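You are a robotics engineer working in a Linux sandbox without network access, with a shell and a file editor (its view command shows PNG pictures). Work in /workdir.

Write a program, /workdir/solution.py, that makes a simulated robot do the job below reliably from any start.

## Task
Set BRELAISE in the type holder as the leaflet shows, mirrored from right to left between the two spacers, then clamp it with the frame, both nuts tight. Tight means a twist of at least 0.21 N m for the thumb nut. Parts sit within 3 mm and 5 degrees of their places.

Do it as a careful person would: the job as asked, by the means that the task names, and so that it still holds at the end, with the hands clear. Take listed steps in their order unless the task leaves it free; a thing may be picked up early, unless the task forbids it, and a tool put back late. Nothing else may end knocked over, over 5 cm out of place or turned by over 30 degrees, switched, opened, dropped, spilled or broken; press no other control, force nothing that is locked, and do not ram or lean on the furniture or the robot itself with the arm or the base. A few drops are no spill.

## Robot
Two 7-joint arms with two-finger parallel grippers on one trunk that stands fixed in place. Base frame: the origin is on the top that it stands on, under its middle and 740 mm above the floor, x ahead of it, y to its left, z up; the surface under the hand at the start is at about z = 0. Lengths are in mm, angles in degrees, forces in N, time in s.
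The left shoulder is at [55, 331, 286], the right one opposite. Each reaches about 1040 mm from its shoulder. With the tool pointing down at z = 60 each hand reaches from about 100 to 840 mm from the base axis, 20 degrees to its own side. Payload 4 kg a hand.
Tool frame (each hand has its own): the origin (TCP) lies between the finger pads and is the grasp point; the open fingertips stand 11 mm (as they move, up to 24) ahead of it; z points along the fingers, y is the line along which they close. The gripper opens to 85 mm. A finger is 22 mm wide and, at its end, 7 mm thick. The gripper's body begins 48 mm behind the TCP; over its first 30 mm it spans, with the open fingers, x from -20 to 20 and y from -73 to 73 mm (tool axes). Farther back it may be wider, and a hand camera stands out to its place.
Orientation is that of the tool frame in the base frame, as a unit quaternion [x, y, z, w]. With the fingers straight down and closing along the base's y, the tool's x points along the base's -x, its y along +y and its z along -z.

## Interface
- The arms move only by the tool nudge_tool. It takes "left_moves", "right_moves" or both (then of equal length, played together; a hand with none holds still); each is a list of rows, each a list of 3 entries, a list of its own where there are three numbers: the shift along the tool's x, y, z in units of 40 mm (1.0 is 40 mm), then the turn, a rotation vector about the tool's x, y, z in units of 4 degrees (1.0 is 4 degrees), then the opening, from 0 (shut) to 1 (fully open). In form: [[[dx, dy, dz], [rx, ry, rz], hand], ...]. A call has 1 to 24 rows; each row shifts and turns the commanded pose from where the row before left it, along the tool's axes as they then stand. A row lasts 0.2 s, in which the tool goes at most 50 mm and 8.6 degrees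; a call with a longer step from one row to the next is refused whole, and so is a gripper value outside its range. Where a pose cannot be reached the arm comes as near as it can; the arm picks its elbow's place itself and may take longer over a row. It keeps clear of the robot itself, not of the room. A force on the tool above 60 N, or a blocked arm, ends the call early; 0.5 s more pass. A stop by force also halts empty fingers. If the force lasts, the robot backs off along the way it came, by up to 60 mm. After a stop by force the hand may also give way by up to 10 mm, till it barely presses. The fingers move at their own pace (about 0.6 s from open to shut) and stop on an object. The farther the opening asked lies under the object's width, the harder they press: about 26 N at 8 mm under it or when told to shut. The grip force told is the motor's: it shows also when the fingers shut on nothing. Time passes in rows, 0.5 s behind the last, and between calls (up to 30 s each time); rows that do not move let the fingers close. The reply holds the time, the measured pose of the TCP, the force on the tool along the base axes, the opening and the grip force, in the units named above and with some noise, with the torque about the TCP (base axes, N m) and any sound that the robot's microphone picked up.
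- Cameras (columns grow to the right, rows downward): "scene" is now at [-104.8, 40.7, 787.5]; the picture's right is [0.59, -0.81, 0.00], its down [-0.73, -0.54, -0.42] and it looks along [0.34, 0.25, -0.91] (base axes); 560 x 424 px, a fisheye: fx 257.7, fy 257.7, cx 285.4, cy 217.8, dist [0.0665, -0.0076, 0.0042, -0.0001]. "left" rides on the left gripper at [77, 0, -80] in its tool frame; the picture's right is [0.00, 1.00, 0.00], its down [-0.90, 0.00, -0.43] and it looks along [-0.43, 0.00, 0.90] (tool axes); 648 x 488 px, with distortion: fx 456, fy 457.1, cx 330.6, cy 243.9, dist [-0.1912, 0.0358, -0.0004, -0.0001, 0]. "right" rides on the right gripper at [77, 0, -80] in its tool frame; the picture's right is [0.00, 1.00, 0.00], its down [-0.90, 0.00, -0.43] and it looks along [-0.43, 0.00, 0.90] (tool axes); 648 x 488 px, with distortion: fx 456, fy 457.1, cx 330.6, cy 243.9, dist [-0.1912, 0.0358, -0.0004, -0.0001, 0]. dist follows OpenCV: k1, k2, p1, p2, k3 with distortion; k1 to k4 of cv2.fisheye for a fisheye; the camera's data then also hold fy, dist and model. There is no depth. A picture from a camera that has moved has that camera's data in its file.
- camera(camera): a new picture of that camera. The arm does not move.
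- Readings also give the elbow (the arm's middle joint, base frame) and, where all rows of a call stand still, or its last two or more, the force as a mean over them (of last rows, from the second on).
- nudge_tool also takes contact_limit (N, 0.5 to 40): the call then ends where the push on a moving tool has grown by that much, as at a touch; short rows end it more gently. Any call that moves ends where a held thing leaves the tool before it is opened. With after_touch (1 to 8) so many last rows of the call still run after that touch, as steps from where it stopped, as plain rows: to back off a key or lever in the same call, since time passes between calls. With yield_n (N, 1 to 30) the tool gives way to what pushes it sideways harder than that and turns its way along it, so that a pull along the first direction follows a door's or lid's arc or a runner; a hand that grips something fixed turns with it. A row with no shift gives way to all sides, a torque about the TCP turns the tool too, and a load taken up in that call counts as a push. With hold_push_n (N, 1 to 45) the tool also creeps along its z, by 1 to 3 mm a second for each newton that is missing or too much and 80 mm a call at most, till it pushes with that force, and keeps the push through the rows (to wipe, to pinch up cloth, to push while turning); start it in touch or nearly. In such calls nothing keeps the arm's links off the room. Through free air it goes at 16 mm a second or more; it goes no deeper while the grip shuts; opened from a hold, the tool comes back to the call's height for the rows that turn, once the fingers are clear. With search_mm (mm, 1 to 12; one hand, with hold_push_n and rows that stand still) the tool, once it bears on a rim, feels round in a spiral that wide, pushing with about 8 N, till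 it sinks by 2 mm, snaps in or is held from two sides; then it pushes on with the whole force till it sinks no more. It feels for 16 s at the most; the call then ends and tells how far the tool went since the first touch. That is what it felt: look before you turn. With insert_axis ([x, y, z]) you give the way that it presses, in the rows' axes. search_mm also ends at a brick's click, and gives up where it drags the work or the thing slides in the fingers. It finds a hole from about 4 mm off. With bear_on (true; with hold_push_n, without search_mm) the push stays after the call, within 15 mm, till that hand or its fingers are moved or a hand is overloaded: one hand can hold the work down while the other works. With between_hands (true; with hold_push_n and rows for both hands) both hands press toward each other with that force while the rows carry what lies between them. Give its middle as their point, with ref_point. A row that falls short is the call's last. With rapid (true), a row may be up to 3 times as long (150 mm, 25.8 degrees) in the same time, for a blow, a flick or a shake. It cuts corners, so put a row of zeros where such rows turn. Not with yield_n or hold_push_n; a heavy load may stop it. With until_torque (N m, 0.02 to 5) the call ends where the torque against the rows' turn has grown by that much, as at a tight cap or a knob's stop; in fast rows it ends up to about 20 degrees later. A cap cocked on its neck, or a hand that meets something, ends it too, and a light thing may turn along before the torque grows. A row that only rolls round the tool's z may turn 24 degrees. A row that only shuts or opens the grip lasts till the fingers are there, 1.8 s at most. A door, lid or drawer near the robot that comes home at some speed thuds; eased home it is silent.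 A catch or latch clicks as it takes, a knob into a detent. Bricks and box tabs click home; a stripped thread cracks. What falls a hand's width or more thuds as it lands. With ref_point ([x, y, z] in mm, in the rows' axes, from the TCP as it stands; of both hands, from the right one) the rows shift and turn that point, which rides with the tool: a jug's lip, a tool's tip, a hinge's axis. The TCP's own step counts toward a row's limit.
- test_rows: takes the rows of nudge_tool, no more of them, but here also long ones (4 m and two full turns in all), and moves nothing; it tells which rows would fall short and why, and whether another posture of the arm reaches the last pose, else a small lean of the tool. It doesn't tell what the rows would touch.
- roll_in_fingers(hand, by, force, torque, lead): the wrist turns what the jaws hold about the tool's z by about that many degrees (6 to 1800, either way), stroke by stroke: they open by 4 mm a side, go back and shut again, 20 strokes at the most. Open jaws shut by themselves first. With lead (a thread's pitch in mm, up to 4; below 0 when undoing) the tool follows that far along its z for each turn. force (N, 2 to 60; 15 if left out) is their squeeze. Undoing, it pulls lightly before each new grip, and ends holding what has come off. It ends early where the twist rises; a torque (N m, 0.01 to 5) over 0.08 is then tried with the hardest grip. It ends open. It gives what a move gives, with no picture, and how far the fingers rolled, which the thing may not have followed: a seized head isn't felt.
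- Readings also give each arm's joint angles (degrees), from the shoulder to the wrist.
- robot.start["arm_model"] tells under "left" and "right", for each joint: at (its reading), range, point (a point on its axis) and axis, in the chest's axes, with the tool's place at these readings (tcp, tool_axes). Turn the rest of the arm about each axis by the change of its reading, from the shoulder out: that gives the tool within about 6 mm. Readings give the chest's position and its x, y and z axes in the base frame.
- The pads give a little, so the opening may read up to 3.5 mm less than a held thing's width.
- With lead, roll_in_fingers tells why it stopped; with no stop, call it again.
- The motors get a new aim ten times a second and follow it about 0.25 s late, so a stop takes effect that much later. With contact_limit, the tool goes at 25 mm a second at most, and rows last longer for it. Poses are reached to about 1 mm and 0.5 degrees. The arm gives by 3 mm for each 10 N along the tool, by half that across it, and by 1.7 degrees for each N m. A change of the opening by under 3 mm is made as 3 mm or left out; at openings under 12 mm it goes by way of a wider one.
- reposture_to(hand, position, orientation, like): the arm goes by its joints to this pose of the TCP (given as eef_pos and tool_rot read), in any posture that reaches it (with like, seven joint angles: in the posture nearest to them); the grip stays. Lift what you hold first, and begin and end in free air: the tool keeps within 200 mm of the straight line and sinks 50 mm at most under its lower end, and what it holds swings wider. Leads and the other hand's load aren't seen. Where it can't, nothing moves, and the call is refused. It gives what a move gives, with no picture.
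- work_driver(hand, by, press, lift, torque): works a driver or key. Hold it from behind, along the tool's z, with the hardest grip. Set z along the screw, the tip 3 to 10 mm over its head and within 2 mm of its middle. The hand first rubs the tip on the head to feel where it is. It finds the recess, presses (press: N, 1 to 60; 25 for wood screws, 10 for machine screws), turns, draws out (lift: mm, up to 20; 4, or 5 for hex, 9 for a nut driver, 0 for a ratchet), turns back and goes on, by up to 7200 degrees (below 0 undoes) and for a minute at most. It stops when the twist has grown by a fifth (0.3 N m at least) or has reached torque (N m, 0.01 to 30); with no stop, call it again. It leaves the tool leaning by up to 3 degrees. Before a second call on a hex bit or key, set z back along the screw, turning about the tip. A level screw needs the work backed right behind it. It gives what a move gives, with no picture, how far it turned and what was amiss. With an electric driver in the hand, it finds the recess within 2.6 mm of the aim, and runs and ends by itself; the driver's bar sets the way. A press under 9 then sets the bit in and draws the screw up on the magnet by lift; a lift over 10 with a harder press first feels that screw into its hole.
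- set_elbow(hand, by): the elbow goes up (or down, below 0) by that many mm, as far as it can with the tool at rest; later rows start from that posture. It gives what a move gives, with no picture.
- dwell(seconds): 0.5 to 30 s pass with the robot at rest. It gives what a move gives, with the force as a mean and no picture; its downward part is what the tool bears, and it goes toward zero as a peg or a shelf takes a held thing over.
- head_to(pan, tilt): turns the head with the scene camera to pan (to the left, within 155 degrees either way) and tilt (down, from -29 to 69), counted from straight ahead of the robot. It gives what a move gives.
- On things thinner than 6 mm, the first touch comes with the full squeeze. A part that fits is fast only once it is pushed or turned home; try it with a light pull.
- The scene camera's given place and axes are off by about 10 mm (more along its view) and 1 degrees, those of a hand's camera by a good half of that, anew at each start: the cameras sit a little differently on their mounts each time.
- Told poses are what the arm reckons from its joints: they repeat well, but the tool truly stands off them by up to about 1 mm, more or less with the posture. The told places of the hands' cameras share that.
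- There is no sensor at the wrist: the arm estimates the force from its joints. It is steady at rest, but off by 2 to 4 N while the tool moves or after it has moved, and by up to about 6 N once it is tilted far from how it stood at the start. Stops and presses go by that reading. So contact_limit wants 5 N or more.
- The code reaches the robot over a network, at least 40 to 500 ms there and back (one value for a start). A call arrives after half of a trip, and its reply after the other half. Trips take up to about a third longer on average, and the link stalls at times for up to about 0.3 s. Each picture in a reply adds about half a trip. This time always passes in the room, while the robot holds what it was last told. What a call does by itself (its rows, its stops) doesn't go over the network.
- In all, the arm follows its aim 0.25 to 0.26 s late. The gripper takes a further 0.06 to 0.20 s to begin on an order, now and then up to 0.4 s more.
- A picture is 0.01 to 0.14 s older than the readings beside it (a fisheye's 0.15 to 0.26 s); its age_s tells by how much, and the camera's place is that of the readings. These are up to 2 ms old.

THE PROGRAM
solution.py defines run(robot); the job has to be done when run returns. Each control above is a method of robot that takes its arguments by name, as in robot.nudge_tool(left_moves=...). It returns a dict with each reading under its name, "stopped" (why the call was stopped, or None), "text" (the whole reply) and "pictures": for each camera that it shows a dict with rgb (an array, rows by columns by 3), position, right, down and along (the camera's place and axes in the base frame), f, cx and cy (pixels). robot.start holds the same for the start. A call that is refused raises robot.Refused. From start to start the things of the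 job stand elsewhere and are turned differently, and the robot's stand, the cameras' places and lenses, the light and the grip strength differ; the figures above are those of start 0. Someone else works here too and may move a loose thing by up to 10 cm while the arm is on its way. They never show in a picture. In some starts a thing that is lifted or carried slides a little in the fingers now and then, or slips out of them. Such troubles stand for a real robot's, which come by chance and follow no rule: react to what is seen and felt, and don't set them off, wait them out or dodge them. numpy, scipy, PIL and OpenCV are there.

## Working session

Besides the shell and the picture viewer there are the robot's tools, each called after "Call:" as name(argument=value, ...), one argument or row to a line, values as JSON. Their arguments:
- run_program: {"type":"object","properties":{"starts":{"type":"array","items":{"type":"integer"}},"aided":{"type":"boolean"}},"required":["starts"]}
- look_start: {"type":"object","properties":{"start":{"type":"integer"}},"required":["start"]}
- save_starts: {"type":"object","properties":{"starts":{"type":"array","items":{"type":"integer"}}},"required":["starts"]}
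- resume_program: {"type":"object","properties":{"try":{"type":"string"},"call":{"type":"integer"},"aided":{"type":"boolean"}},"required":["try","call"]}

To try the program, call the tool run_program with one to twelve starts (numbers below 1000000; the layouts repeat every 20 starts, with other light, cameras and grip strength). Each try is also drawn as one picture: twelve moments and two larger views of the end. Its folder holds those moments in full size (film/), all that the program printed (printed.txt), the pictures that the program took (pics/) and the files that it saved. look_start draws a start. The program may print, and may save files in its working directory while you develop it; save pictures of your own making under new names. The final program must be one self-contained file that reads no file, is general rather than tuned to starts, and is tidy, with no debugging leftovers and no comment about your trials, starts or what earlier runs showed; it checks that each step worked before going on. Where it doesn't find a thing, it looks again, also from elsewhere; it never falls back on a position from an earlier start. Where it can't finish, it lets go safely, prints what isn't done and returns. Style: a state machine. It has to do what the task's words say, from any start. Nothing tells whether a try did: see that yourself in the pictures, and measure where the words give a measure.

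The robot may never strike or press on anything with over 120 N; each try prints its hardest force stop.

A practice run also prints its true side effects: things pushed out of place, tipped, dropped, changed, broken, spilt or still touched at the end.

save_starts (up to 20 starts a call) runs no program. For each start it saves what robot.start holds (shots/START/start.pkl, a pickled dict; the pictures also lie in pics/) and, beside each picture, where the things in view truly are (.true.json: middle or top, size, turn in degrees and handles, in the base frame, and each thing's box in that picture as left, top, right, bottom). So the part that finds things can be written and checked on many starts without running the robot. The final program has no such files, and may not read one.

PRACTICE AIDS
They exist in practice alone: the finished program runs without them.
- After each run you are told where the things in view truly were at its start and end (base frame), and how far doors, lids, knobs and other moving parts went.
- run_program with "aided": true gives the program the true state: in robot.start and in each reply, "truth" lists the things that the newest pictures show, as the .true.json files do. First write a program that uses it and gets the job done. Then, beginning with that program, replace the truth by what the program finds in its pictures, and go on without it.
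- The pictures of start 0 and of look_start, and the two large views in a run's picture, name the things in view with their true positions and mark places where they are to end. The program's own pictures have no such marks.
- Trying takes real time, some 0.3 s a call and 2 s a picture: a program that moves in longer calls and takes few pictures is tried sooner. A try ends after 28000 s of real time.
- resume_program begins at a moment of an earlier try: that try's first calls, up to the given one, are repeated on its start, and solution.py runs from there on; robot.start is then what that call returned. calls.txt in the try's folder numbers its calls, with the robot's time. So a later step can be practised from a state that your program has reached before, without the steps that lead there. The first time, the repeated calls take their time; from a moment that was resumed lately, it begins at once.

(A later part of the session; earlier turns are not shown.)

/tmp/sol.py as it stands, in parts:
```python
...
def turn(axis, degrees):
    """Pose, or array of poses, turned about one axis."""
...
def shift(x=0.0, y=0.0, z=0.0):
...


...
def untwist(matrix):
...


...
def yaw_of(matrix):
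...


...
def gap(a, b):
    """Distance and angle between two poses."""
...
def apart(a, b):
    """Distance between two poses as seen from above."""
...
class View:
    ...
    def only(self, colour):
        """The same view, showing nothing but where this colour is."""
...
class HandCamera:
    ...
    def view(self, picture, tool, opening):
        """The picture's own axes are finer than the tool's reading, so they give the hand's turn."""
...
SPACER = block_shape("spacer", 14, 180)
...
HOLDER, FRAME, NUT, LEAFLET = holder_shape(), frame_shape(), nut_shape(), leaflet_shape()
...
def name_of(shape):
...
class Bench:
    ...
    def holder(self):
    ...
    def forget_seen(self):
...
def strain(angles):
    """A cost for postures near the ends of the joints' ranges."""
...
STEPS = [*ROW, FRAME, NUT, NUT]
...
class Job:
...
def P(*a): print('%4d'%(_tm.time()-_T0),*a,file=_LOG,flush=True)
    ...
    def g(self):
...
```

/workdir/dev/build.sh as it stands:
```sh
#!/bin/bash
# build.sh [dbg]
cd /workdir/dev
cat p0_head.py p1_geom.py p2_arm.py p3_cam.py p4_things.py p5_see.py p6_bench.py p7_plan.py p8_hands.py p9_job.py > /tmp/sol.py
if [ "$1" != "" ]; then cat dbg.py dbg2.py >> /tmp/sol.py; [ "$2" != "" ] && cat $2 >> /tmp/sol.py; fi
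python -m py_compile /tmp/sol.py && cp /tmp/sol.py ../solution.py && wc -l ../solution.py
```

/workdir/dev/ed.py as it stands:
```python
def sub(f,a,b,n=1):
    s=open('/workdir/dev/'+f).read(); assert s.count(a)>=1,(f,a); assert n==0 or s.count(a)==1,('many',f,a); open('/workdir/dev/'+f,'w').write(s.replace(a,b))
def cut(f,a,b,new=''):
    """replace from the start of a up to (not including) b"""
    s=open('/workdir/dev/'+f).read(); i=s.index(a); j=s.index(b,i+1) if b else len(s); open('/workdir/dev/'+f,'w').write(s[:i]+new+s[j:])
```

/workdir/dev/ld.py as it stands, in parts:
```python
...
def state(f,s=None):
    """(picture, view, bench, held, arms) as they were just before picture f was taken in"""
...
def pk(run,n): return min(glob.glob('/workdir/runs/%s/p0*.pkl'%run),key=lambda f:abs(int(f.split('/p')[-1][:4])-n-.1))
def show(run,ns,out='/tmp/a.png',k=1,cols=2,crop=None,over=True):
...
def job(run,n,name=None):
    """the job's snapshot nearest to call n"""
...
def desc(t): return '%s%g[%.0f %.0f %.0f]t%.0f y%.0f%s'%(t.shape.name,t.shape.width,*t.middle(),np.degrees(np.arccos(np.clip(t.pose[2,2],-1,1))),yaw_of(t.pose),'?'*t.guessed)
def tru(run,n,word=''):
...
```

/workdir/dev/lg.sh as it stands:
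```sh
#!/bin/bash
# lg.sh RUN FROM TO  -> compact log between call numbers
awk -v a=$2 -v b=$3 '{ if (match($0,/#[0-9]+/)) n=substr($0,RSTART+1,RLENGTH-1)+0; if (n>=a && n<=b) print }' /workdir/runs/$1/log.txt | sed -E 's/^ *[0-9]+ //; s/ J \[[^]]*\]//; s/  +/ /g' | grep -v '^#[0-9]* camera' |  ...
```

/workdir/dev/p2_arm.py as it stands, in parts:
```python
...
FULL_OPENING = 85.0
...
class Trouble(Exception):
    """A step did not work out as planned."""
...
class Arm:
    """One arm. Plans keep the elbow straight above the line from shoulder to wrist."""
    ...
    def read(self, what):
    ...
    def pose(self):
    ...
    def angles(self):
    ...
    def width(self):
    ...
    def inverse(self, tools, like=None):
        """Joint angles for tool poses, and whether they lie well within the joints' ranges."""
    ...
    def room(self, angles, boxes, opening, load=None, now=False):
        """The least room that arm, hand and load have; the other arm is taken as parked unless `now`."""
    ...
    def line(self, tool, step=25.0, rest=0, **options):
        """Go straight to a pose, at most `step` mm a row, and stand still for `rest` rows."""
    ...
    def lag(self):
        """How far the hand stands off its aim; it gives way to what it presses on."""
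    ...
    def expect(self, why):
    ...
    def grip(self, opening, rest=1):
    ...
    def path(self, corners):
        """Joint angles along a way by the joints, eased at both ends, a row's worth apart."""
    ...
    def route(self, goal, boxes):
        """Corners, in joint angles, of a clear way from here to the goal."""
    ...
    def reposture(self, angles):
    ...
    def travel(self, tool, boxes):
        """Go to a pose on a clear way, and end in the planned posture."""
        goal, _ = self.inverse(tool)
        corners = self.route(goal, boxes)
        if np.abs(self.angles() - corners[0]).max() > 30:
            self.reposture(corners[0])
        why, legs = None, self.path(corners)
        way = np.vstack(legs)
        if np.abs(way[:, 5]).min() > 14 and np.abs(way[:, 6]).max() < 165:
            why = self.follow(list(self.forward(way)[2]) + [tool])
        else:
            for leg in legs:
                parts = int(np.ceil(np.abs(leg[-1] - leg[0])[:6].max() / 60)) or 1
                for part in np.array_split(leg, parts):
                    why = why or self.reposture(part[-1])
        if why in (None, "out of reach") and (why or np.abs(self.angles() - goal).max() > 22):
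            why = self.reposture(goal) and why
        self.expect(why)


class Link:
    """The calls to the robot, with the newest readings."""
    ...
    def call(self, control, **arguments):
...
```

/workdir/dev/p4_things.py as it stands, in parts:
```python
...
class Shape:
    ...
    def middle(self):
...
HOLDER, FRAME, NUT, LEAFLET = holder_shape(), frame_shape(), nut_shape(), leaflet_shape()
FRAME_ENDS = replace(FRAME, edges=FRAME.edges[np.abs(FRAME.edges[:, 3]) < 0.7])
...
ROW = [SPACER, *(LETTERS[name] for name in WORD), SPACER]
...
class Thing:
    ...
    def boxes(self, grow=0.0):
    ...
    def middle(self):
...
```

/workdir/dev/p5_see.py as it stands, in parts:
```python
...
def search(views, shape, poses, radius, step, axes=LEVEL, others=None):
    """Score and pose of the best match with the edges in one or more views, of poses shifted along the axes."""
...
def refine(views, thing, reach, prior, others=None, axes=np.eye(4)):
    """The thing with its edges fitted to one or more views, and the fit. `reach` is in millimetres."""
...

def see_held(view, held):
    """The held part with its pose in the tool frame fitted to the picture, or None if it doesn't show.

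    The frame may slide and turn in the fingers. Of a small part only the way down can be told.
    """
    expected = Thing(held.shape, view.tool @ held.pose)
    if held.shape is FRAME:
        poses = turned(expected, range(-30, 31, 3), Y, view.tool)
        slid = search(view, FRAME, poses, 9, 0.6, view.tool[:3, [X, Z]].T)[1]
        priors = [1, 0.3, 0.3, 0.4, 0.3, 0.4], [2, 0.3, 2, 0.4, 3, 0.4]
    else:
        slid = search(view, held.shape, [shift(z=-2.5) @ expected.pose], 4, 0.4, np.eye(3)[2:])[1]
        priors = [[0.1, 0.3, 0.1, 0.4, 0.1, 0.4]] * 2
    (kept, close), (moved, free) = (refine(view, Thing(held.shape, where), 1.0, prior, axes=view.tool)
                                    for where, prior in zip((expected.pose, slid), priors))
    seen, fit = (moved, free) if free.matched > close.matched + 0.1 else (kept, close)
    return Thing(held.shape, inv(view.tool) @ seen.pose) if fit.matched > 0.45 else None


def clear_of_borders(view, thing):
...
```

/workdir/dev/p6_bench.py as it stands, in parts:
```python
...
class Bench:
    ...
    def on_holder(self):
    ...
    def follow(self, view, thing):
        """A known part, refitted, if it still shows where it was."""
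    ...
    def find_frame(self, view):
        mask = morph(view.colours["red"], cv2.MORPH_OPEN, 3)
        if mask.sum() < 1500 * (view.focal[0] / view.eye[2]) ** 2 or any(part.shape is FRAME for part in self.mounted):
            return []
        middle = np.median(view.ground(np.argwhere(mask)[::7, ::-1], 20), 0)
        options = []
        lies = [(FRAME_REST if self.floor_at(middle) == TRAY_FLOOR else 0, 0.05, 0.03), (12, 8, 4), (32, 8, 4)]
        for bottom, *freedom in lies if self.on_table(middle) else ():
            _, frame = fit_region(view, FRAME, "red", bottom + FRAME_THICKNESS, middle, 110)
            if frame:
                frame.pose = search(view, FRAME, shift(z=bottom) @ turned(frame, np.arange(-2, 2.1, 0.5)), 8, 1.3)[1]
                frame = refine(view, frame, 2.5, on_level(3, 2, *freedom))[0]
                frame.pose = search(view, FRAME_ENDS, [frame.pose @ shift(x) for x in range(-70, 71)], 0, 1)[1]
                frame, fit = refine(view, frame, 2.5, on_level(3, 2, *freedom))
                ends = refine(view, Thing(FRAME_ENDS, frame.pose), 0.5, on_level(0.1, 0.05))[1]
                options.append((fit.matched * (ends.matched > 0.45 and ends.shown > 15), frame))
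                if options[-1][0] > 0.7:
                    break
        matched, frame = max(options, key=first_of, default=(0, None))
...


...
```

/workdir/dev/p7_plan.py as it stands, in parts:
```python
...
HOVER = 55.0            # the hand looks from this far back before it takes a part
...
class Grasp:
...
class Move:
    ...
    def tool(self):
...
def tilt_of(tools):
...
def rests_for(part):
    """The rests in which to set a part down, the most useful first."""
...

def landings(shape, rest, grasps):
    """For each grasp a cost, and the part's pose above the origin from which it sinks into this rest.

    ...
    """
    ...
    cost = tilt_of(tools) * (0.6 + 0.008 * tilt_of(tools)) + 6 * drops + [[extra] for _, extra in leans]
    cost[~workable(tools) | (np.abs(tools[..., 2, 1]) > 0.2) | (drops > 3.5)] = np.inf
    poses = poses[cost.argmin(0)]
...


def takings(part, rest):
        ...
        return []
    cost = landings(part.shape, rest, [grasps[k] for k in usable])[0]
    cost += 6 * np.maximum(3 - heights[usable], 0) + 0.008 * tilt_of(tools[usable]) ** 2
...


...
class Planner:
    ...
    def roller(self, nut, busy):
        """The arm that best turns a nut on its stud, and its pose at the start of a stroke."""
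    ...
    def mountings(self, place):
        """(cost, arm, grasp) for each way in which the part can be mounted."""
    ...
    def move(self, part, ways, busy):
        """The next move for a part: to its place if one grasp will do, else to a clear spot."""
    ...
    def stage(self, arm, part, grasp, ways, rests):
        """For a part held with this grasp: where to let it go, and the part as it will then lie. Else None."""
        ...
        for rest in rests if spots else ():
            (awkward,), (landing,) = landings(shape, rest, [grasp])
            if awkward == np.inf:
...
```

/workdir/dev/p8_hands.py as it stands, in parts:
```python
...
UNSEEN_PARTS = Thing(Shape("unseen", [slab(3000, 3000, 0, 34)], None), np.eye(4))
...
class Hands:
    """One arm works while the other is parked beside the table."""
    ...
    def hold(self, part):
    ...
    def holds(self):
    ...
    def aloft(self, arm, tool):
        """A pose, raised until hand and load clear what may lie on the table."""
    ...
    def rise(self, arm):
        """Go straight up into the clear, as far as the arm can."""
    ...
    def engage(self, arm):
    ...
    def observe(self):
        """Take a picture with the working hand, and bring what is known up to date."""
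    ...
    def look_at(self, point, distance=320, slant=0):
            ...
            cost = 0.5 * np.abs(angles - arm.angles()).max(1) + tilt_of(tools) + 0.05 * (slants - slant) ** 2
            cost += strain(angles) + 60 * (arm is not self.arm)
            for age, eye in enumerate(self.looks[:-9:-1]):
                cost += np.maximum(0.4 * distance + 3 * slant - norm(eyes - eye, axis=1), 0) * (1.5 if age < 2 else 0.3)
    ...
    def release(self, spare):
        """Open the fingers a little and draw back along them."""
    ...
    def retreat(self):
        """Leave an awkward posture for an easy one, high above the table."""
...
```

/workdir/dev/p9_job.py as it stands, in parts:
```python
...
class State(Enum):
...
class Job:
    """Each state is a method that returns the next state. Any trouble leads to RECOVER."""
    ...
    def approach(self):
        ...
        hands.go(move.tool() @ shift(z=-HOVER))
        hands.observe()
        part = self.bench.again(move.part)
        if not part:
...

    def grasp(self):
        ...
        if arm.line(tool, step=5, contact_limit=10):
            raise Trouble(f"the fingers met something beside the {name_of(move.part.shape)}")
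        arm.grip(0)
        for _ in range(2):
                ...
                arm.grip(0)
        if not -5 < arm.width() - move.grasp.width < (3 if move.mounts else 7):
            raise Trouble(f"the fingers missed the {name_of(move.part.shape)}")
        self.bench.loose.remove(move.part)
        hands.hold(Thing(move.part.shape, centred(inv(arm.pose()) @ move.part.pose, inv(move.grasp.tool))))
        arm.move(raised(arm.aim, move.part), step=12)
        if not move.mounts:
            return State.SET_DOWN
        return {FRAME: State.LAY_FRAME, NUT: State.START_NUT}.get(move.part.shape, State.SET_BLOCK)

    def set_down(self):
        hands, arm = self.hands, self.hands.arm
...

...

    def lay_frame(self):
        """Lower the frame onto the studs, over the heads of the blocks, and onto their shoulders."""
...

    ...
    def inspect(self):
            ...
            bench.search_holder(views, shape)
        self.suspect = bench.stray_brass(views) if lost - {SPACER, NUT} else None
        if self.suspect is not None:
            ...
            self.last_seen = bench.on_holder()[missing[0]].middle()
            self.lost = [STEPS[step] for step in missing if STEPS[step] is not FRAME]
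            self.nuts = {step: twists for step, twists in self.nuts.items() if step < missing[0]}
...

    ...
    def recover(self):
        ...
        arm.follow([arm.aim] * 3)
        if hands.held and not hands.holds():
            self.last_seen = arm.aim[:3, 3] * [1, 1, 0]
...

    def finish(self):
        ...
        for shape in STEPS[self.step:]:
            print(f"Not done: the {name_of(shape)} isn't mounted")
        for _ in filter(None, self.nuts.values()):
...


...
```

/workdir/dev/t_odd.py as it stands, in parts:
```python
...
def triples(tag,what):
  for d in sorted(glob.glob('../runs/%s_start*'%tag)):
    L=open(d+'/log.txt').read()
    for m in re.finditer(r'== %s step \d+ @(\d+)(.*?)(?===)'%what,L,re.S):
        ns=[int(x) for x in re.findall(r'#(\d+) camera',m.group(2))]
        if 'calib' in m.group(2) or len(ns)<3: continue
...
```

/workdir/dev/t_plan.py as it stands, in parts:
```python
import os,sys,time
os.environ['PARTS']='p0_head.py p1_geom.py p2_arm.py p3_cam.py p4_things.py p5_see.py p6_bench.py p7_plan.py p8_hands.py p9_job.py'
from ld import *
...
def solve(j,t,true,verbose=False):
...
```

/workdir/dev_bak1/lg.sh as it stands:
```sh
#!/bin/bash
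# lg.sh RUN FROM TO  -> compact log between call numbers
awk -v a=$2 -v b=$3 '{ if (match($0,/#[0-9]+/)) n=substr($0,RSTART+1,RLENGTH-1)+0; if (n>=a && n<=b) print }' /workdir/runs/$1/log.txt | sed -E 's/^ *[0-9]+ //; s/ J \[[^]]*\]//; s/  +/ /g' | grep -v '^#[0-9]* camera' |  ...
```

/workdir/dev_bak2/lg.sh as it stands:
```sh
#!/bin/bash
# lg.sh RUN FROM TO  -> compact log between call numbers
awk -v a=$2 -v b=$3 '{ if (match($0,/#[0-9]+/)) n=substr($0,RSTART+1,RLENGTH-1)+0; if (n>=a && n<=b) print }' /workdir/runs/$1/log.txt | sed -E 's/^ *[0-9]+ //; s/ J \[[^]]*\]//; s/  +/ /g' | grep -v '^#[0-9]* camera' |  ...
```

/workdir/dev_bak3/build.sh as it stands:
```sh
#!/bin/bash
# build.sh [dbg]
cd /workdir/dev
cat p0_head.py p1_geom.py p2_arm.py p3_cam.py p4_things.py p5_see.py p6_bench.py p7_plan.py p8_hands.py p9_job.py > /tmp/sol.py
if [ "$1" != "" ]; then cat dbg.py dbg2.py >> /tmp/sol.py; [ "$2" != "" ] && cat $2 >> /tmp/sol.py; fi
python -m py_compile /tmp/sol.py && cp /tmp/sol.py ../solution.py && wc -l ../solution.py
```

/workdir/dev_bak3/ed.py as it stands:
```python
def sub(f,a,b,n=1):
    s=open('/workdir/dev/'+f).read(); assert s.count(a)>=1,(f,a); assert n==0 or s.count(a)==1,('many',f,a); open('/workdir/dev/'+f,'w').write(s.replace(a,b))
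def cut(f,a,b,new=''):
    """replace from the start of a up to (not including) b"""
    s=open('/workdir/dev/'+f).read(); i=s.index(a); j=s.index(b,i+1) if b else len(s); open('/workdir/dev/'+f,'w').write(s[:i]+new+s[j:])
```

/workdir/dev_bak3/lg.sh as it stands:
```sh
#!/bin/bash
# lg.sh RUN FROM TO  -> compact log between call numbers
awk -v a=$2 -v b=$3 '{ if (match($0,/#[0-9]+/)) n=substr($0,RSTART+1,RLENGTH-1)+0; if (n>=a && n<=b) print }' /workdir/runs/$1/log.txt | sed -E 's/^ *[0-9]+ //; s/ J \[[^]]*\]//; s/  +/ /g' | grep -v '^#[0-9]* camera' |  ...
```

```bash
cd /workdir/dev; python - <<'E'
from ed import *
sub('p5_see.py','''def see_held(view, held):''','''def slide_frame(view, frame, reach):
    """The frame, shifted along its length to where the picture shows its ends, its window and its holes."""
    poses = [frame.pose @ shift(x) for x in np.arange(-reach, reach, 0.7)]
    return Thing(FRAME, search(view.only("red"), FRAME_ENDS, poses, 0, 0.7)[1])


def see_held(view, held):''')
sub('p5_see.py','''    seen, fit = (moved, free) if free.matched > close.matched + 0.1 else (kept, close)
''','''    seen, fit = (moved, free) if free.matched > close.matched + 0.1 else (kept, close)
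    if held.shape is FRAME:
        seen, fit = refine(view, slide_frame(view, seen, 14), 1.0, priors[0], axes=view.tool)
''')
sub('p6_bench.py','''                frame.pose = search(view, FRAME_ENDS, [frame.pose @ shift(x) for x in range(-70, 71)], 0, 1)[1]
                frame, fit = refine(view, frame, 2.5,''','''                frame, fit = refine(view, slide_frame(view, frame, 70), 2.5,''')
E
python - <<'E'
from t_plan import *
for run,n in (('017_start2',447),):
    j=job(run,n,'set_down'); H=j.hands; arm=H.arm; part=Thing(FRAME,arm.aim@H.held.pose); t0=time.time()
    r=j.planner.stage(arm,part,Grasp(inv(H.held.pose),50,0),j.planner.mountings(j.goal),rests_for(part)); print(r and desc(r[1]),time.time()-t0)
import re
for d in sorted(glob.glob('../runs/01[4-7]_*')):
    if not os.path.exists(d+'/log.txt'): continue
    L=open(d+'/log.txt').read(); run=d.split('/')[-1]; out=[]
    for m in re.finditer(r'== LAY_FRAME step \d+ @(\d+)(.*?)(?===)',L,re.S):
        for n in [int(x) for x in re.findall(r'#(\d+) camera',m.group(2))][:5]:
            try: p,v,b,h,A=state(pk(run,n))
            except Exception as e: continue
            h2=see_held(v,h); e=Thing(FRAME,v.tool@h2.pose); T=tru(run,n,'frame')
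            out.append(str(np.round((e.middle()-T[0][1])@e.pose[:3,:3],1)) if T else '')
        try:
            j=job(run,int(m.group(1)),'lay_frame'); H=j.hands; arm=H.arm; part=Thing(FRAME,arm.aim@H.held.pose); t0=time.time()
            r=j.planner.stage(arm,part,Grasp(inv(H.held.pose),50,0),j.planner.mountings(j.goal),rests_for(part)); out+=[str(r and desc(r[1])),'%.0fs'%(time.time()-t0)]
        except Exception as e: out.append(repr(e)[:30])
    if out: print(run,' '.join(out))
E
cat /tmp/id.out
```

```text
None 0.6224594116210938
015_start13 [ 0.1  0.8 -0.7] [ 0.6  0.2 -0.7] [-0.2  0.4 -0.5] [ 0.5  0.5 -0.7] None 1s
015_start15 [-0.5 -0.7 -1.5] [-0.3 -0.3 -0.4] [-1.  -0.1 -1.1] [-0.7 -1.  -0.2] None 2s
015_start3 [ 1.  -0.3 -1.4] [-0.4 -0.5 -0.6] [ 0.2  0.2 -1.4] [ 0.  -0.7 -0.3] None 1s
016_start13 [-0.3 -0.1 -1.3] [-0.5  1.1 -0.7] [-0.1 -0.  -1.1] [-0.3  0.3 -0.3] [ 0.   0.2 -0.3] None 2s
016_start15 [-1.3 -0.6 -1.5] [-0.7 -0.9 -0.9] [-0.1 -1.2 -0.5] [-1.5 -1.4 -0.8] [-1.4 -0.7 -1. ] None 2s
017_start2 None 1s [ 0.4  0.  -0.6] [ 0.1  0.4 -0.7] [ 0.7 -0.7 -0.5] [-0.5 -0.7 -0. ] [ 0.1  0.  -0.5] None 1s
017_start9 None 2s
```

```bash
cd /workdir/dev; python - <<'E'
from ed import *
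sub('p7_plan.py','def landings(shape, rest, grasps):','def landings(shape, rest, grasps, most_drop):')
sub('p7_plan.py','(drops > 3.5)','(drops > most_drop)')
sub('p7_plan.py','[grasps[k] for k in usable])[0]','[grasps[k] for k in usable], 3.5)[0]')
sub('p7_plan.py','landings(shape, rest, [grasp])','landings(shape, rest, [grasp], 9 if shape is FRAME else 5)')
E
python - <<'E'
from t_plan import *
import re
for d in sorted(glob.glob('../runs/01[5-7]_*')):
    L=open(d+'/log.txt').read(); run=d.split('/')[-1]; out=[]
    for m in re.finditer(r'== LAY_FRAME step \d+ @(\d+)(.*?)(?===)',L,re.S):
            j=job(run,int(m.group(1)),'lay_frame'); H=j.hands; arm=H.arm; part=Thing(FRAME,arm.aim@H.held.pose); t0=time.time()
            r=j.planner.stage(arm,part,Grasp(inv(H.held.pose),50,0),j.planner.mountings(j.goal),rests_for(part)); out+=[str(r and desc(r[1])),'%.0fs'%(time.time()-t0)]
            if r: j.bench.loose.append(r[1]); out+=[str(solve(j,r[1],FRAME))]
    if out: print(run,' '.join(out))
E
cat /tmp/id.out
```

```text
015_start13 frame0[420 80 3]t0 y135 1s (True, ['M t0 c24 1s'])
015_start15 frame0[560 20 3]t0 y165 1s (True, ['M t0 c24 1s'])
015_start3 frame0[480 -20 3]t0 y165 1s (True, ['M t0 c24 1s'])
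016_start13 frame0[400 40 3]t0 y-15 1s (True, ['M t0 c24 1s'])
016_start15 frame0[460 20 3]t0 y-15 1s (True, ['M t0 c24 1s'])
017_start2 frame0[380 -140 3]t0 y135 1s (True, ['M t16 c45 1s']) frame0[400 -200 3]t0 y-150 1s (True, ['M t16 c45 1s'])
017_start9 frame0[460 -60 3]t0 y180 1s (True, ['M t8 c33 1s'])
103 good 102 time 267
('7_start1', 138, ('r b ', [315.0, -24.0, 16.0], 101), None, False, 12)
```

```bash
cd /workdir/dev; ./lg.sh 017_start0 174 188 140 | grep -v "holder \[" | head -24; python - <<'E'
from ld import *
print(tru('017_start0',178,'letter r'),tru('017_start9',405,'letter l'),tru('017_start11',249,'letter e'),tru('017_start11',277,'letter e'))
for run,n in (('017_start0',178),('017_start9',405),('017_start11',249),('017_start11',277)):
    j=job(run,n,'grasp'); print(run,desc(j.move.part),j.move.mounts,j.move.grasp.width,j.move.opening,tilt_of(j.move.tool()).round(),tru(run,n))
E
./lg.sh 017_start10 982 992 200 | grep -v "holder \[" | head -14
```

```text
#174 t527 nudge r 1 [363.7, 199.3, 72.4] F [2.9, 2.2, 1.2] w 36.4 
#175 t530 reposture r 0 [470.2, 235.6, 74.5] F [1.0, 2.6, -0.7] w 36.4 
#176 t532 reposture r 0 [499.6, 242.7, 118.7] F [0.8, 0.6, -0.4] w 36.4 
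#177 t536 reposture r 0 [381.7, 263.4, 90.9] F [1.0, 0.3, 0.7] w 36.4 
== GRASP step 2 @178
#179 t539 nudge r 2 [381.4, 262.1, 67.3] F [0.8, -0.7, -0.1] w 36.4 
#180 t541 nudge r 7 {'contact_limit': 10} [381.5, 262.8, 35.9] F [0.4, -0.1, -0.8] w 36.4 
#181 t542 nudge r 1 [381.4, 262.8, 35.6] F [0.3, -0.1, -0.8] w 0.0 
!! Trouble the fingers missed the letter R
== RECOVER step 2 @181
#182 t543 nudge r 3 [381.4, 262.8, 35.6] F [0.3, -0.1, -0.8] w 0.0 
#183 t545 nudge r 3 [381.4, 262.7, 35.6] F [0.3, -0.1, -0.8] w 10.1 
#184 t546 nudge r 4 [381.6, 262.6, 90.9] F [1.7, 0.8, -0.9] w 10.1 
== CHOOSE step 2 @185
 move right R [380.66 259.92 11.48] yaw -105 mounts True tilt 0 open 37 cost 80
== APPROACH step 2 @185
== GRASP step 2 @186
#187 t553 nudge r 2 [381.6, 262.8, 67.7] F [0.9, 0.4, -0.4] w 36.7 
#188 t555 nudge r 7 {'contact_limit': 10} [381.7, 262.6, 35.4] F [1.8, 1.3, -1.1] w 36.7 
[('letter r ', [380.0, 260.0, 12.0], 0)] [('letter l ', [232.0, -147.0, 28.0], 0)] [('letter e ', [198.0, 7.0, 32.0], 22), ('letter e ', [196.0, 25.0, 32.0], 19)] [('letter e ', [198.0, 6.0, 32.0], 21), ('letter e ', [196.0, 25.0, 32.0], 19)]
== CHOOSE step 4 @982
 move left block [397.02 -78.61 13.84] yaw 59 mounts False tilt 15 open 30 cost 125
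== APPROACH step 4 @982
#983 t1838 nudge l 1 [409.0, -86.2, 84.3] F [-0.8, -0.3, 0.3] w 28.5 
!! Trouble the left hand was stopped: something is in its way
== RECOVER step 4 @983
#984 t1839 nudge l 3 [408.8, -86.1, 83.8] F [-0.5, 0.1, 0.2] w 28.5 
#985 t1840 nudge l 3 [408.8, -86.1, 83.8] F [-0.5, 0.1, 0.3] w 37.4 
#986 t1842 nudge l 4 [421.6, -92.7, 136.7] F [-0.5, -0.4, -0.6] w 37.4 
== CHOOSE step 4 @987
 move left block [397.37 -78.69 13.84] yaw 60 mounts False tilt 3 open 30 cost 132
== APPROACH step 4 @987
#988 t1847 nudge l 8 [383.7, -71.1, 99.9] F [1.3, -0.8, 0.1] w 30.3 
== GRASP step 4 @989Traceback (most recent call last):
  File "<stdin>", line 4, in <module>
  File "/workdir/dev/ld.py", line 102, in tru
    p=loadp(pk(run,n)); return [(q['name'][:9],q['centre'],q['tilt']) for q in p['truth'] if word in q['name'] and (word or q['tilt']>3)]
                                                                                                                            ~^^^^^^^^
KeyError: 'tilt'
```

```bash
cd /workdir/dev; ./lg.sh 017_start6 640 662 150 | grep -v "holder \[" | head -30; ./lg.sh 017_start11 395 399 150 | head; ./lg.sh 017_start11 455 459 150 | head
```

```text
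#640 t2314 reposture l 0 [309.6, -120.6, 172.2] F [1.6, -1.1, 0.4] w 0.0 
#641 t2316 reposture l 0 [213.0, -139.8, 174.9] F [0.6, -1.3, -0.6] w 0.0 
 mounted spacer [-1. 0.2 -0.1 -0. 0. 0.7]
 mounted B [-0.4 -0.3 -0. -0. -0. 0.1]
 mounted R [-0.3 0.2 -0.1 0. -0. 0.2]
 identify 12 [ 209. -190. 22.] -> None TRUE [('letter e', [205.0, -208.0, 33.0], 29)] 16s
== CHOOSE step 3 @642
 move left E [ 209.2 -208.22 27.68] yaw -89 mounts False tilt 0 open 37 cost 120
== APPROACH step 3 @642
#643 t2337 nudge l 9 [209.9, -208.7, 108.0] F [1.2, -0.9, 1.2] w 36.8 
== CHOOSE step 3 @644
 move left E [127.2 -17.23 11.53] yaw 105 mounts True tilt 16 open 37 cost 71
== APPROACH step 3 @644
#645 t2341 nudge l 9 [133.1, -40.7, 89.4] F [2.7, -2.4, 1.5] w 36.8 
== GRASP step 3 @646
#647 t2343 nudge l 2 [131.9, -33.9, 66.9] F [2.1, -1.3, 1.2] w 36.8 
#648 t2345 nudge l 7 {'contact_limit': 10} [130.3, -25.0, 36.7] F [1.0, -3.4, 3.0] w 36.8 
#649 t2346 nudge l 1 [130.3, -24.8, 36.5] F [1.2, -3.0, 3.3] w 24.0 
#650 t2348 nudge l 5 [129.3, -24.6, 93.1] F [3.4, -0.5, 0.3] w 24.0 
== SET_BLOCK step 3 @650
#651 t2353 nudge l 24 [208.1, -199.6, 91.5] F [2.9, -0.9, 0.7] w 24.0 
#652 t2354 nudge l 2 [209.1, -200.3, 92.3] F [0.7, -1.6, 1.2] w 24.0 
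#653 t2357 reposture l 0 [208.7, -200.9, 92.8] F [-0.2, -1.2, -1.3] w 24.0 
#655 t2360 nudge l 3 [210.7, -204.7, 83.7] F [-0.1, 1.8, 22.0] w 24.3 
!! Trouble the left hand was stopped: something is in its way
== RECOVER step 3 @655
#656 t2361 nudge l 3 [211.0, -205.0, 83.7] F [0.2, 1.3, 21.8] w 24.3 
#657 t2362 nudge l 2 [208.4, -200.0, 90.7] F [0.3, -2.1, -1.0] w 24.3 
== SET_DOWN step 3 @658
#659 t2368 nudge l 14 [399.6, -91.4, 94.5] F [2.0, -0.5, -0.4] w 24.3 
 holder [197.95 28.55] -94.30 d [-0.99 0.06 0.72] loose n?n?s?ASTLIP(n)?f(s)? h9
#396 t1314 nudge r 15 [266.3, 51.8, 96.0] F [-1.5, 0.2, 2.4] w 85.3 
 holder [198.07 27.69] -94.53 d [ 0.85 0.19 -0.23] loose n?n?s?ASTLIP(n)?f(s)? h9
 identify 1 [255. -6. 0.] -> spacer14 [242 -16 19] tilt 134 TRUE [] 18s
== CHOOSE step 3 @397
== SEARCH step 3 @397
!! Trouble no clear way for the right hand
== RECOVER step 3 @397
#398 t1330 nudge r 3 [266.3, 51.7, 96.1] F [-1.4, 0.2, 2.5] w 85.3 
 holder [198.1 27.55] -94.52 d [0.14 0.03 0. ] loose n?n?s?ASTLIP(n)?f(s)? h9
#455 t1544 nudge l 24 [199.9, -25.1, 101.2] F [0.5, 0.3, -1.5] w 84.8 
#456 t1546 nudge l 4 [195.3, -43.1, 109.3] F [-1.5, 0.6, -0.4] w 85.3 
 holder [199.01 27.31] -94.62 d [ 0.62 0.81 -0.05] loose s?n?n?SPLITA(n)?f(s)? h8
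 identify 1 [252. -7. 0.] -> None TRUE [] 8s
== CHOOSE step 3 @457
== SEARCH step 3 @457
!! Trouble no clear way for the left hand
== RECOVER step 3 @457
#458 t1559 nudge l 3 [195.4, -43.0, 109.3] F [-1.5, 0.7, -0.3] w 85.3 
 holder [199.12 27.29] -94.60 d [0. 0.11 0.02] loose s?n?n?SPLITA(n)?f(s)? h8
```

```bash
cd /workdir/dev; sed -i "s/q\['tilt'\]) for q in p\['truth'\] if word in q\['name'\] and (word or q\['tilt'\]>3)/q.get('tilt')) for q in p['truth'] if word in q['name'] and (word or q.get('tilt',0)>3)/" ld.py; python - <<'E'
from t_plan import *
for run,n in (('017_start0',178),('017_start9',405),('017_start11',249),('017_start11',277)):
    j=job(run,n,'grasp'); print(run,desc(j.move.part),j.move.mounts,j.move.grasp.width,j.move.opening,tilt_of(j.move.tool()).round(),yaw_of(j.move.tool()),tru(run,n))
show('017_start0',[178,185,190,193],cols=2)
for n in (397,457):
    j=job('017_start11',n,'search'); a=j.hands.arm; bx=j.bench.boxes(extra=[UNSEEN_PARTS]); here=a.inverse(a.aim,a.angles())[0]
    print(a.name,here.round(),a.angles().round(),a.room(here,bx,85,now=True),a.other.parked,a.other.angles().round(),a.room(a.inverse(a.parking)[0],bx,85,now=True))
    try: print(np.round(a.route(a.inverse(a.parking)[0],bx)))
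    except Trouble as e: print(e)
E
./lg.sh 017_start0 189 194 140 | head -12; ./lg.sh 017_start10 990 993 200 | head -5
```

```text
017_start0 R19[381 260 11]t0 y-105 True 24.0 37.0 0.0 75.39612311783033 []
017_start9 L16[239 -147 37]t0 y-86 False 16.0 29.0 9.0 3.9137441727929354 []
017_start11 E17[192 23 28]t0 y-101 False 24.0 37.0 0.0 78.74913729096616 [('letter e ', [198.0, 7.0, 32.0], 22), ('letter e ', [196.0, 25.0, 32.0], 19)]
017_start11 E17[192 24 28]t0 y-97 False 17.0 26.0 0.0 172.64747983587523 [('letter e ', [198.0, 6.0, 32.0], 21), ('letter e ', [196.0, 25.0, 32.0], 19)]
right [ 70.  55.   0.  71. -12.  89. -86.] [ 68.  55.   2.  70. -13.  89. -85.] 23.0 True [77. 11.  4. 96. -1. 74.  1.] 23.0
[[ 70.  55.   0.  71. -12.  89. -86.]
 [ 70.  45.   0.  61. -12. 108. -90.]
 [-80.  10.  -0.  69.  -0. 101.  -0.]
 [-80.  11.  -0.  96.   0.  73.  -0.]]
left [-89.  43.  -0.  94.  26.  71. -44.] [-77.  45. -19.  94.  37.  77. -54.] 23.0 True [-78.  11.  -3.  96.   1.  73.  -1.] 23.0
[[-89.  43.  -0.  94.  26.  71. -44.]
 [ 80.  11.   0.  96.   0.  73.  -0.]]
#189 t556 nudge r 1 [381.7, 262.5, 35.3] F [1.8, 1.4, -0.9] w 0.0 
!! Trouble the fingers missed the letter R
== RECOVER step 2 @189
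#190 t558 nudge r 3 [381.7, 262.5, 35.3] F [1.8, 1.4, -1.0] w 0.0 
#191 t559 nudge r 3 [381.7, 262.5, 35.3] F [1.8, 1.4, -1.0] w 10.1 
#192 t560 nudge r 4 [381.7, 262.4, 91.3] F [1.4, 0.1, 0.0] w 10.1 
 holder [184.68 231.02] -93.90 d [ 0. 0. -0.] loose REPELTAIn?S h10
== CHOOSE step 2 @193
 move left R [380.66 259.92 11.48] yaw -105 mounts True tilt 16 open 37 cost 89
== APPROACH step 2 @193
#194 t569 nudge r 24 [617.4, -260.0, 675.3] F [2.5, 1.2, 1.1] w 10.1 
#990 t1849 nudge l 2 [385.0, -71.2, 77.0] F [0.6, 0.4, 0.3] w 30.3 
!! Trouble the left hand was stopped: something is in its way
== RECOVER step 4 @990
#991 t1850 nudge l 3 [384.7, -72.2, 76.4] F [1.2, 0.7, 0.8] w 30.3 
#992 t1852 nudge l 3 [384.7, -72.2, 76.4] F [1.1, 0.7, 0.8] w 39.2 
```

View /tmp/a.png

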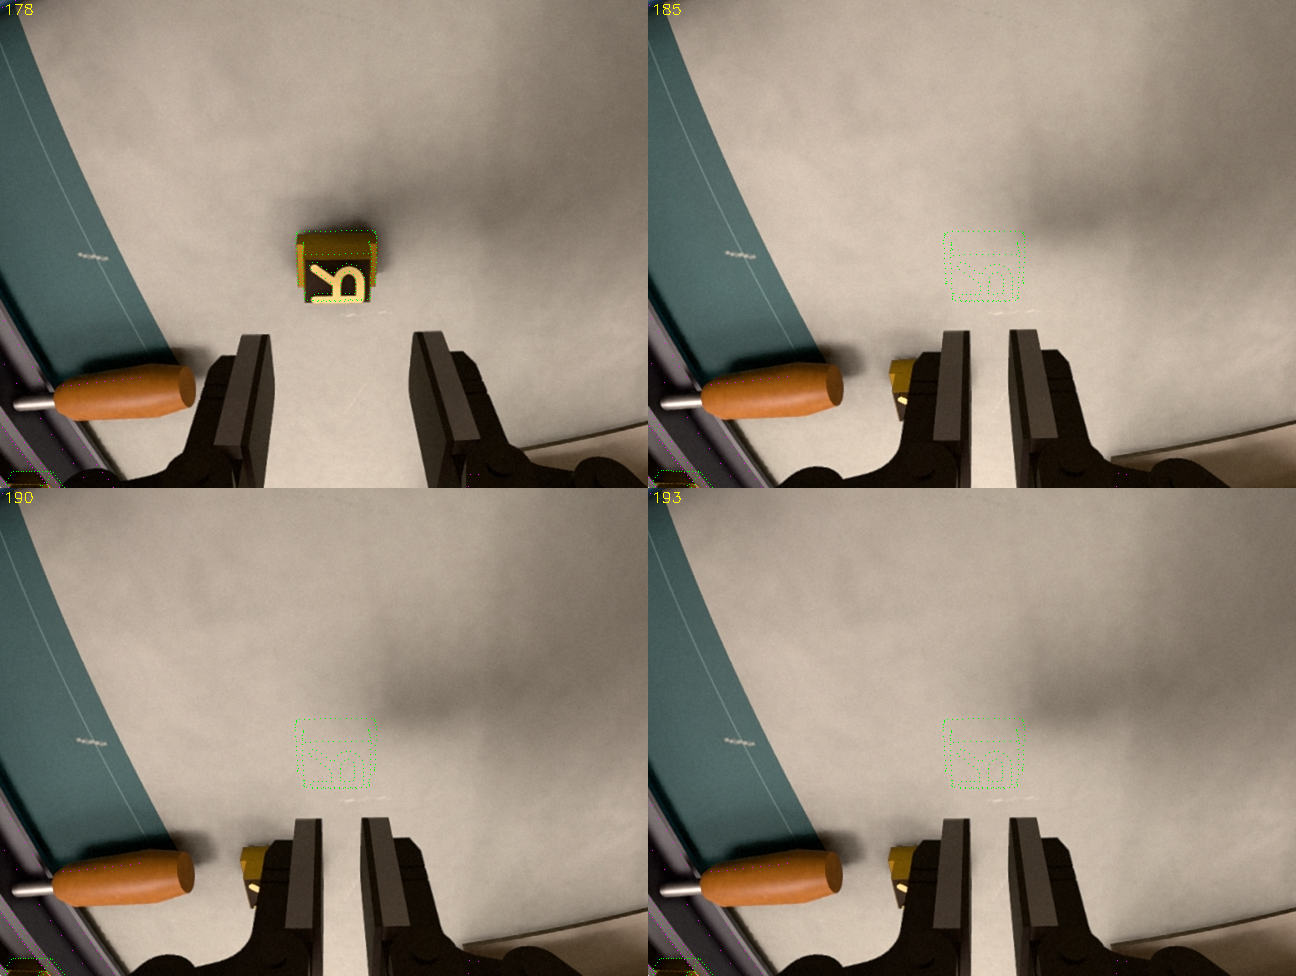

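```bash
cd /workdir/dev; grep -E "^ *[0-9]+ #(983|988|990) " ../runs/017_start10/log.txt | cut -c1-400; python - <<'E'
from t_plan import *
for n in (397,457,485):
    j=job('017_start11',n,'search'); H=j.hands
    def go(tool,arm=None):
        a=arm or H.arm; bx=j.bench.boxes(extra=[UNSEEN_PARTS]); g=a.inverse(H.aloft(a,tool))[0]
        print(a.name,a.inverse(a.aim,a.angles())[0].round(),g.round(),tool[:3,3].round(),a.room(g,bx,85,now=True))
        try: a.route(g,bx)
        except Trouble as e: print('  ',e)
    H.go=go; H.observe=lambda:None
    j.search()
E
```

```text
3324 #983 t1838 nudge l 1  [409.0, -86.2, 84.3] F [-0.8, -0.3, 0.3] w 28.5 J [44, 54, -6, 63, 0, 76, -18]  
3335 #988 t1847 nudge l 8  [383.7, -71.1, 99.9] F [1.3, -0.8, 0.1] w 30.3 J [49, 38, -3, 92, 5, 46, -25]  
3339 #990 t1849 nudge l 2  [385.0, -71.2, 77.0] F [0.6, 0.4, 0.3] w 30.3 J [49, 40, -3, 93, 5, 43, -25]  
right [ 70.  55.   0.  71. -12.  89. -86.] [136.  -9.   0. 136. -19.  42. -31.] [ -73. -103.  218.] 7.527783751263009
   no clear way for the right hand
left [-89.  43.  -0.  94.  26.  71. -44.] [-142.   38.   -0.   81.   21.   91. -127.] [-180.   -1.  212.] 23.0
   no clear way for the left hand
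left [-78.  23.  -0.  93. -19.  55.  92.] [-133.   25.   -0.   93.   14.   75.  102.] [-155.   -4.  227.] 9.000388546318703
   no clear way for the left hand
```

```bash
cd /workdir/dev; python - <<'E'
from t_plan import *
for run in ('017_start10','017_start6','016_start13'):
    out=[]
    for f in sorted(glob.glob('../runs/%s/s*_choose.st'%run)):
        n=int(f.split('/')[-1][1:5])
        if not glob.glob('../runs/%s/p%04d_*'%(run,n)): continue
        j=job(run,n,'choose'); a=j.hands.arm; out.append((n,norm(a.lag()),gap(a.aim,a.pose())[1]))
    print(run,' '.join('%d:%.1f'%o[:2] for o in out[::max(1,len(out)//45)]),'max',np.max(out,0))
E
```

```text
017_start10 9:0.6 18:0.5 20:0.3 26:0.6 45:1.0 48:0.4 67:0.8 77:1.0 84:0.6 91:0.6 104:0.4 114:0.5 120:0.4 133:0.4 153:1.6 163:0.8 169:1.0 187:1.6 198:0.7 205:0.5 214:0.3 221:0.6 236:0.8 249:0.4 262:0.7 275:1.0 288:0.8 301:0.9 309:0.1 315:0.5 324:0.8 332:0.4 346:1.2 359:1.2 372:1.1 385:1.7 398:1.4 411:2.2 424:1.6 437:2.3 450:2.6 463:2.4 476:0.9 489:1.4 502:1.6 515:1.4 528:1.7 541:1.9 554:1.7 567:2.2 580:2.8 593:3.0 606:3.4 616:0.8 623:0.6 631:0.5 644:0.7 657:0.7 670:0.6 683:0.9 696:1.4 709:1.2 722:1.5 735:0.6 748:1.4 761:2.5 774:1.8 787:2.2 800:2.8 813:1.7 826:2.8 839:2.7 852:2.7 865:3.7 878:2.9 891:3.2 904:3.9 917:3.6 930:3.7 943:3.7 956:3.8 969:4.2 982:4.4 987:4.5 994:4.2 1009:6.7 max [1009.      6.66   15.54]
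017_start6 11:0.2 22:0.6 35:0.8 67:0.4 87:0.5 91:0.7 101:0.4 106:0.5 110:0.4 132:0.6 147:0.3 164:0.5 178:0.6 196:0.3 207:0.3 223:0.4 240:0.6 258:0.5 275:1.1 291:0.8 317:0.5 337:0.4 354:0.3 365:0.7 382:0.8 399:0.7 420:0.5 439:0.5 456:0.7 470:0.6 477:0.6 485:0.2 496:0.6 501:0.4 513:0.5 523:0.6 527:0.2 538:0.7 547:0.3 556:0.2 563:0.3 583:0.5 626:0.8 642:0.8 665:1.2 705:0.6 719:0.5 723:0.5 727:0.5 731:0.5 max [731.     1.18   0.4 ]
016_start13 10:0.7 19:0.9 21:0.6 50:0.4 66:0.7 82:0.7 102:1.4 123:1.0 137:0.8 154:0.8 177:1.4 191:0.4 208:0.7 228:0.8 245:0.3 247:0.6 249:0.8 274:0.4 298:0.7 319:0.6 349:0.9 367:0.3 max [367.     1.45   0.41]
```

```bash
cd /workdir/dev; python - <<'E'
from ed import *
sub('p2_arm.py','''            why = self.reposture(goal) and why
        self.expect(why)
''','''            why = self.reposture(goal) and why
        self.expect(why)
        if norm(self.lag()) > 1.3:
            self.aim = self.pose()
''')
sub('p9_job.py','''        if not -5 < arm.width() - move.grasp.width < (3 if move.mounts else 7):
            raise Trouble(f"the fingers missed the {name_of(move.part.shape)}")
        self.bench.loose.remove(move.part)
''','''        self.bench.loose.remove(move.part)
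        if not -5 < arm.width() - move.grasp.width < (3 if move.mounts else 7):
            self.bench.forget_seen()
            raise Trouble(f"the fingers missed the {name_of(move.part.shape)}")
''')
sub('p9_job.py','''            raise Trouble(f"the fingers met something beside the {name_of(move.part.shape)}")
''','''            self.bench.loose = [replace(part, guessed=True) if part is move.part else part for part in self.bench.loose]
            raise Trouble(f"the fingers met something beside the {name_of(move.part.shape)}")
''')
cut('p9_job.py','''        if hands.held and not hands.holds():''','''        hands.observe()
        return State.SET_DOWN if''','''        if hands.held and apart(arm.aim, self.bench.holder.pose) < 260:
            self.in_doubt, self.lost = True, [hands.held.shape] + [SPACER] * hands.holds()
        if hands.held and not hands.holds():
            self.last_seen = arm.aim[:3, 3] * [1, 1, 0]
            self.bench.forget_seen()
            hands.hold(None)
        if not hands.held and arm.aim[2, 3] < 85:
            hands.release(9)
        hands.rise(arm)
        if np.abs(arm.angles() - arm.inverse(arm.aim, arm.angles())[0]).max() > 30 or not arm.inverse(arm.aim)[1]:
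            hands.retreat()
        if not hands.held:
            arm.grip(FULL_OPENING, 4)
''')
sub('p9_job.py','if lost - {SPACER, NUT} else None','if lost - {SPACER, FRAME, NUT} else None')
sub('p9_job.py','''self.lost = [STEPS[step] for step in missing if STEPS[step] is not FRAME]''','''self.lost = [STEPS[step] for step in missing]''')
sub('p8_hands.py','''            cost += strain(angles) + 60 * (arm is not self.arm)
''','''            cost += strain(angles) + 60 * (arm is not self.arm) + 3 * np.maximum(np.abs(angles[:, 0]) - 105, 0)
''')
E
cat > inject.py <<'E'

_RNG=[None]; _DROPS=[0]; _ARMED=[None]
_PROB=0.22; _MOST=4
_go=Hands.go
def _g(self,tool,arm=None):
    if _RNG[0] is None: _RNG[0]=np.random.default_rng(int(abs(self.bench.holder.pose[0,3])*1000)%100000)
    import inspect as _in
    who=_in.stack()[1].function
    if self.held and who in ('set_block','start_nut','lay_frame') and _DROPS[0]<_MOST+2*(who!='set_block') and _RNG[0].random()<_PROB*(1+(who!='set_block')):
        _ARMED[0]=float(np.clip(_RNG[0].random()*2.2-1.1,0,1)); _DROPS[0]+=1
    try: return _go(self,tool,arm)
    finally: _ARMED[0]=None
Hands.go=_g
_fo=Arm.follow
def _f(self,poses,**k):
    if _ARMED[0] is None or len(poses)<5: return _fo(self,poses,**k)
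    n=int(_ARMED[0]*len(poses)); _ARMED[0]=None; poses=list(poses)+[poses[-1]]*3
    if n==0: poses=[self.aim]*3
    if n>18: _fo(self,poses[:n-6]); poses=poses[n-6:]; n=6
    rows=self.rows(poses[:n+3])
    for r in rows[n:]: r[2]=min((self.width()+8)/85,1)
    P('!! INJECT drop')
    self.link.call('nudge_tool',**{self.name+'_moves':rows}); self.aim=poses[:n+3][-1]; _fo(self,[self.aim]*4)
    return 'injected drop'
Arm.follow=_f
E
cat > tr.sh <<'E'
#!/bin/bash
# tr.sh TAG -> troubles of each try
cd /workdir/runs; for r in $1_start*; do echo -n "$r $(grep -c '#[0-9]' $r/log.txt) calls $(tail -1 $r/log.txt | awk '{print $1}')s: "; awk '/== /{st=$3; n=$6; sp=$5} /!!/{ $1=""; sub(/!! (Trouble )?/,""); sub(/stopped in row [0-9]+ \([a-z]+ hand\): /,""); sub(/stopped \([a-z]+ hand\): /,""); sub(/the (left|right) hand was stopped: /,"stop:"); sub(/has slipped out of the fingers/,"slip"); sub(/stop:the held thing left the tool.*/,"SLIP"); printf "%s%s/%s:%s; ", substr(st,1,5), n, sp, substr($0,2,34)}' $r/log.txt | sed -E 's/[A-Z_]+@[0-9]+\/[0-9]+:INJECT drop; [A-Z_]+(@[0-9]+\/[0-9]+):stop:injected drop/INJ\1/g; s/letter //g; s/ is in its way//g' | cut -c1-${2:-520}; echo; grep -h "Not done" $r/printed.txt | head -1; done
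E
chmod +x tr.sh; ./build.sh dbg inject.py; python -m pyflakes /tmp/sol.py 2>/dev/null | head
```

```text
2743 ../solution.py
```

```bash
cd /workdir/dev; python - <<'E'
from ed import *
sub('p9_job.py','[SPACER] * hands.holds()','[SPACER] * (hands.holds() and self.step < len(ROW))')
E
cat > twist.py <<'E'

_fin=Job.finish
def _finish(self):
    if self.step==len(STEPS) and not self.given_up:
      try:
        hands,bench=self.hands,self.bench
        for step in (11,12):
            arm,tool=self.planner.roller(bench.on_holder()[step],hands.arm); hands.engage(arm); arm.opening=42
            hands.go(shift(z=HOVER)@tool); arm.move(shift(z=22)@tool,step=14); arm.line(tool,step=5,contact_limit=10); arm.grip(0); arm.follow([arm.aim]*3)
            p0=arm.pose(); t0=arm.read('ft_torque')[2]; out=[]
            for k in range(12):
                arm.follow([arm.aim@turn(Z,0.5)]+[arm.aim@turn(Z,0.5)]*2)
                out.append('%.1f:%.2f'%(untwist(inv(p0)@arm.pose())[5],arm.read('ft_torque')[2]-t0))
                if abs(arm.read('ft_torque')[2]-t0)>0.55: break
            P('TWIST',' '.join(out)); hands.release(9)
      except Trouble as e: P('TWIST failed',e)
    return _fin(self)
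Job.finish=_finish
E
cat inject.py twist.py > /tmp/inj.py; ./build.sh dbg /tmp/inj.py
```

```text
2761 ../solution.py
```

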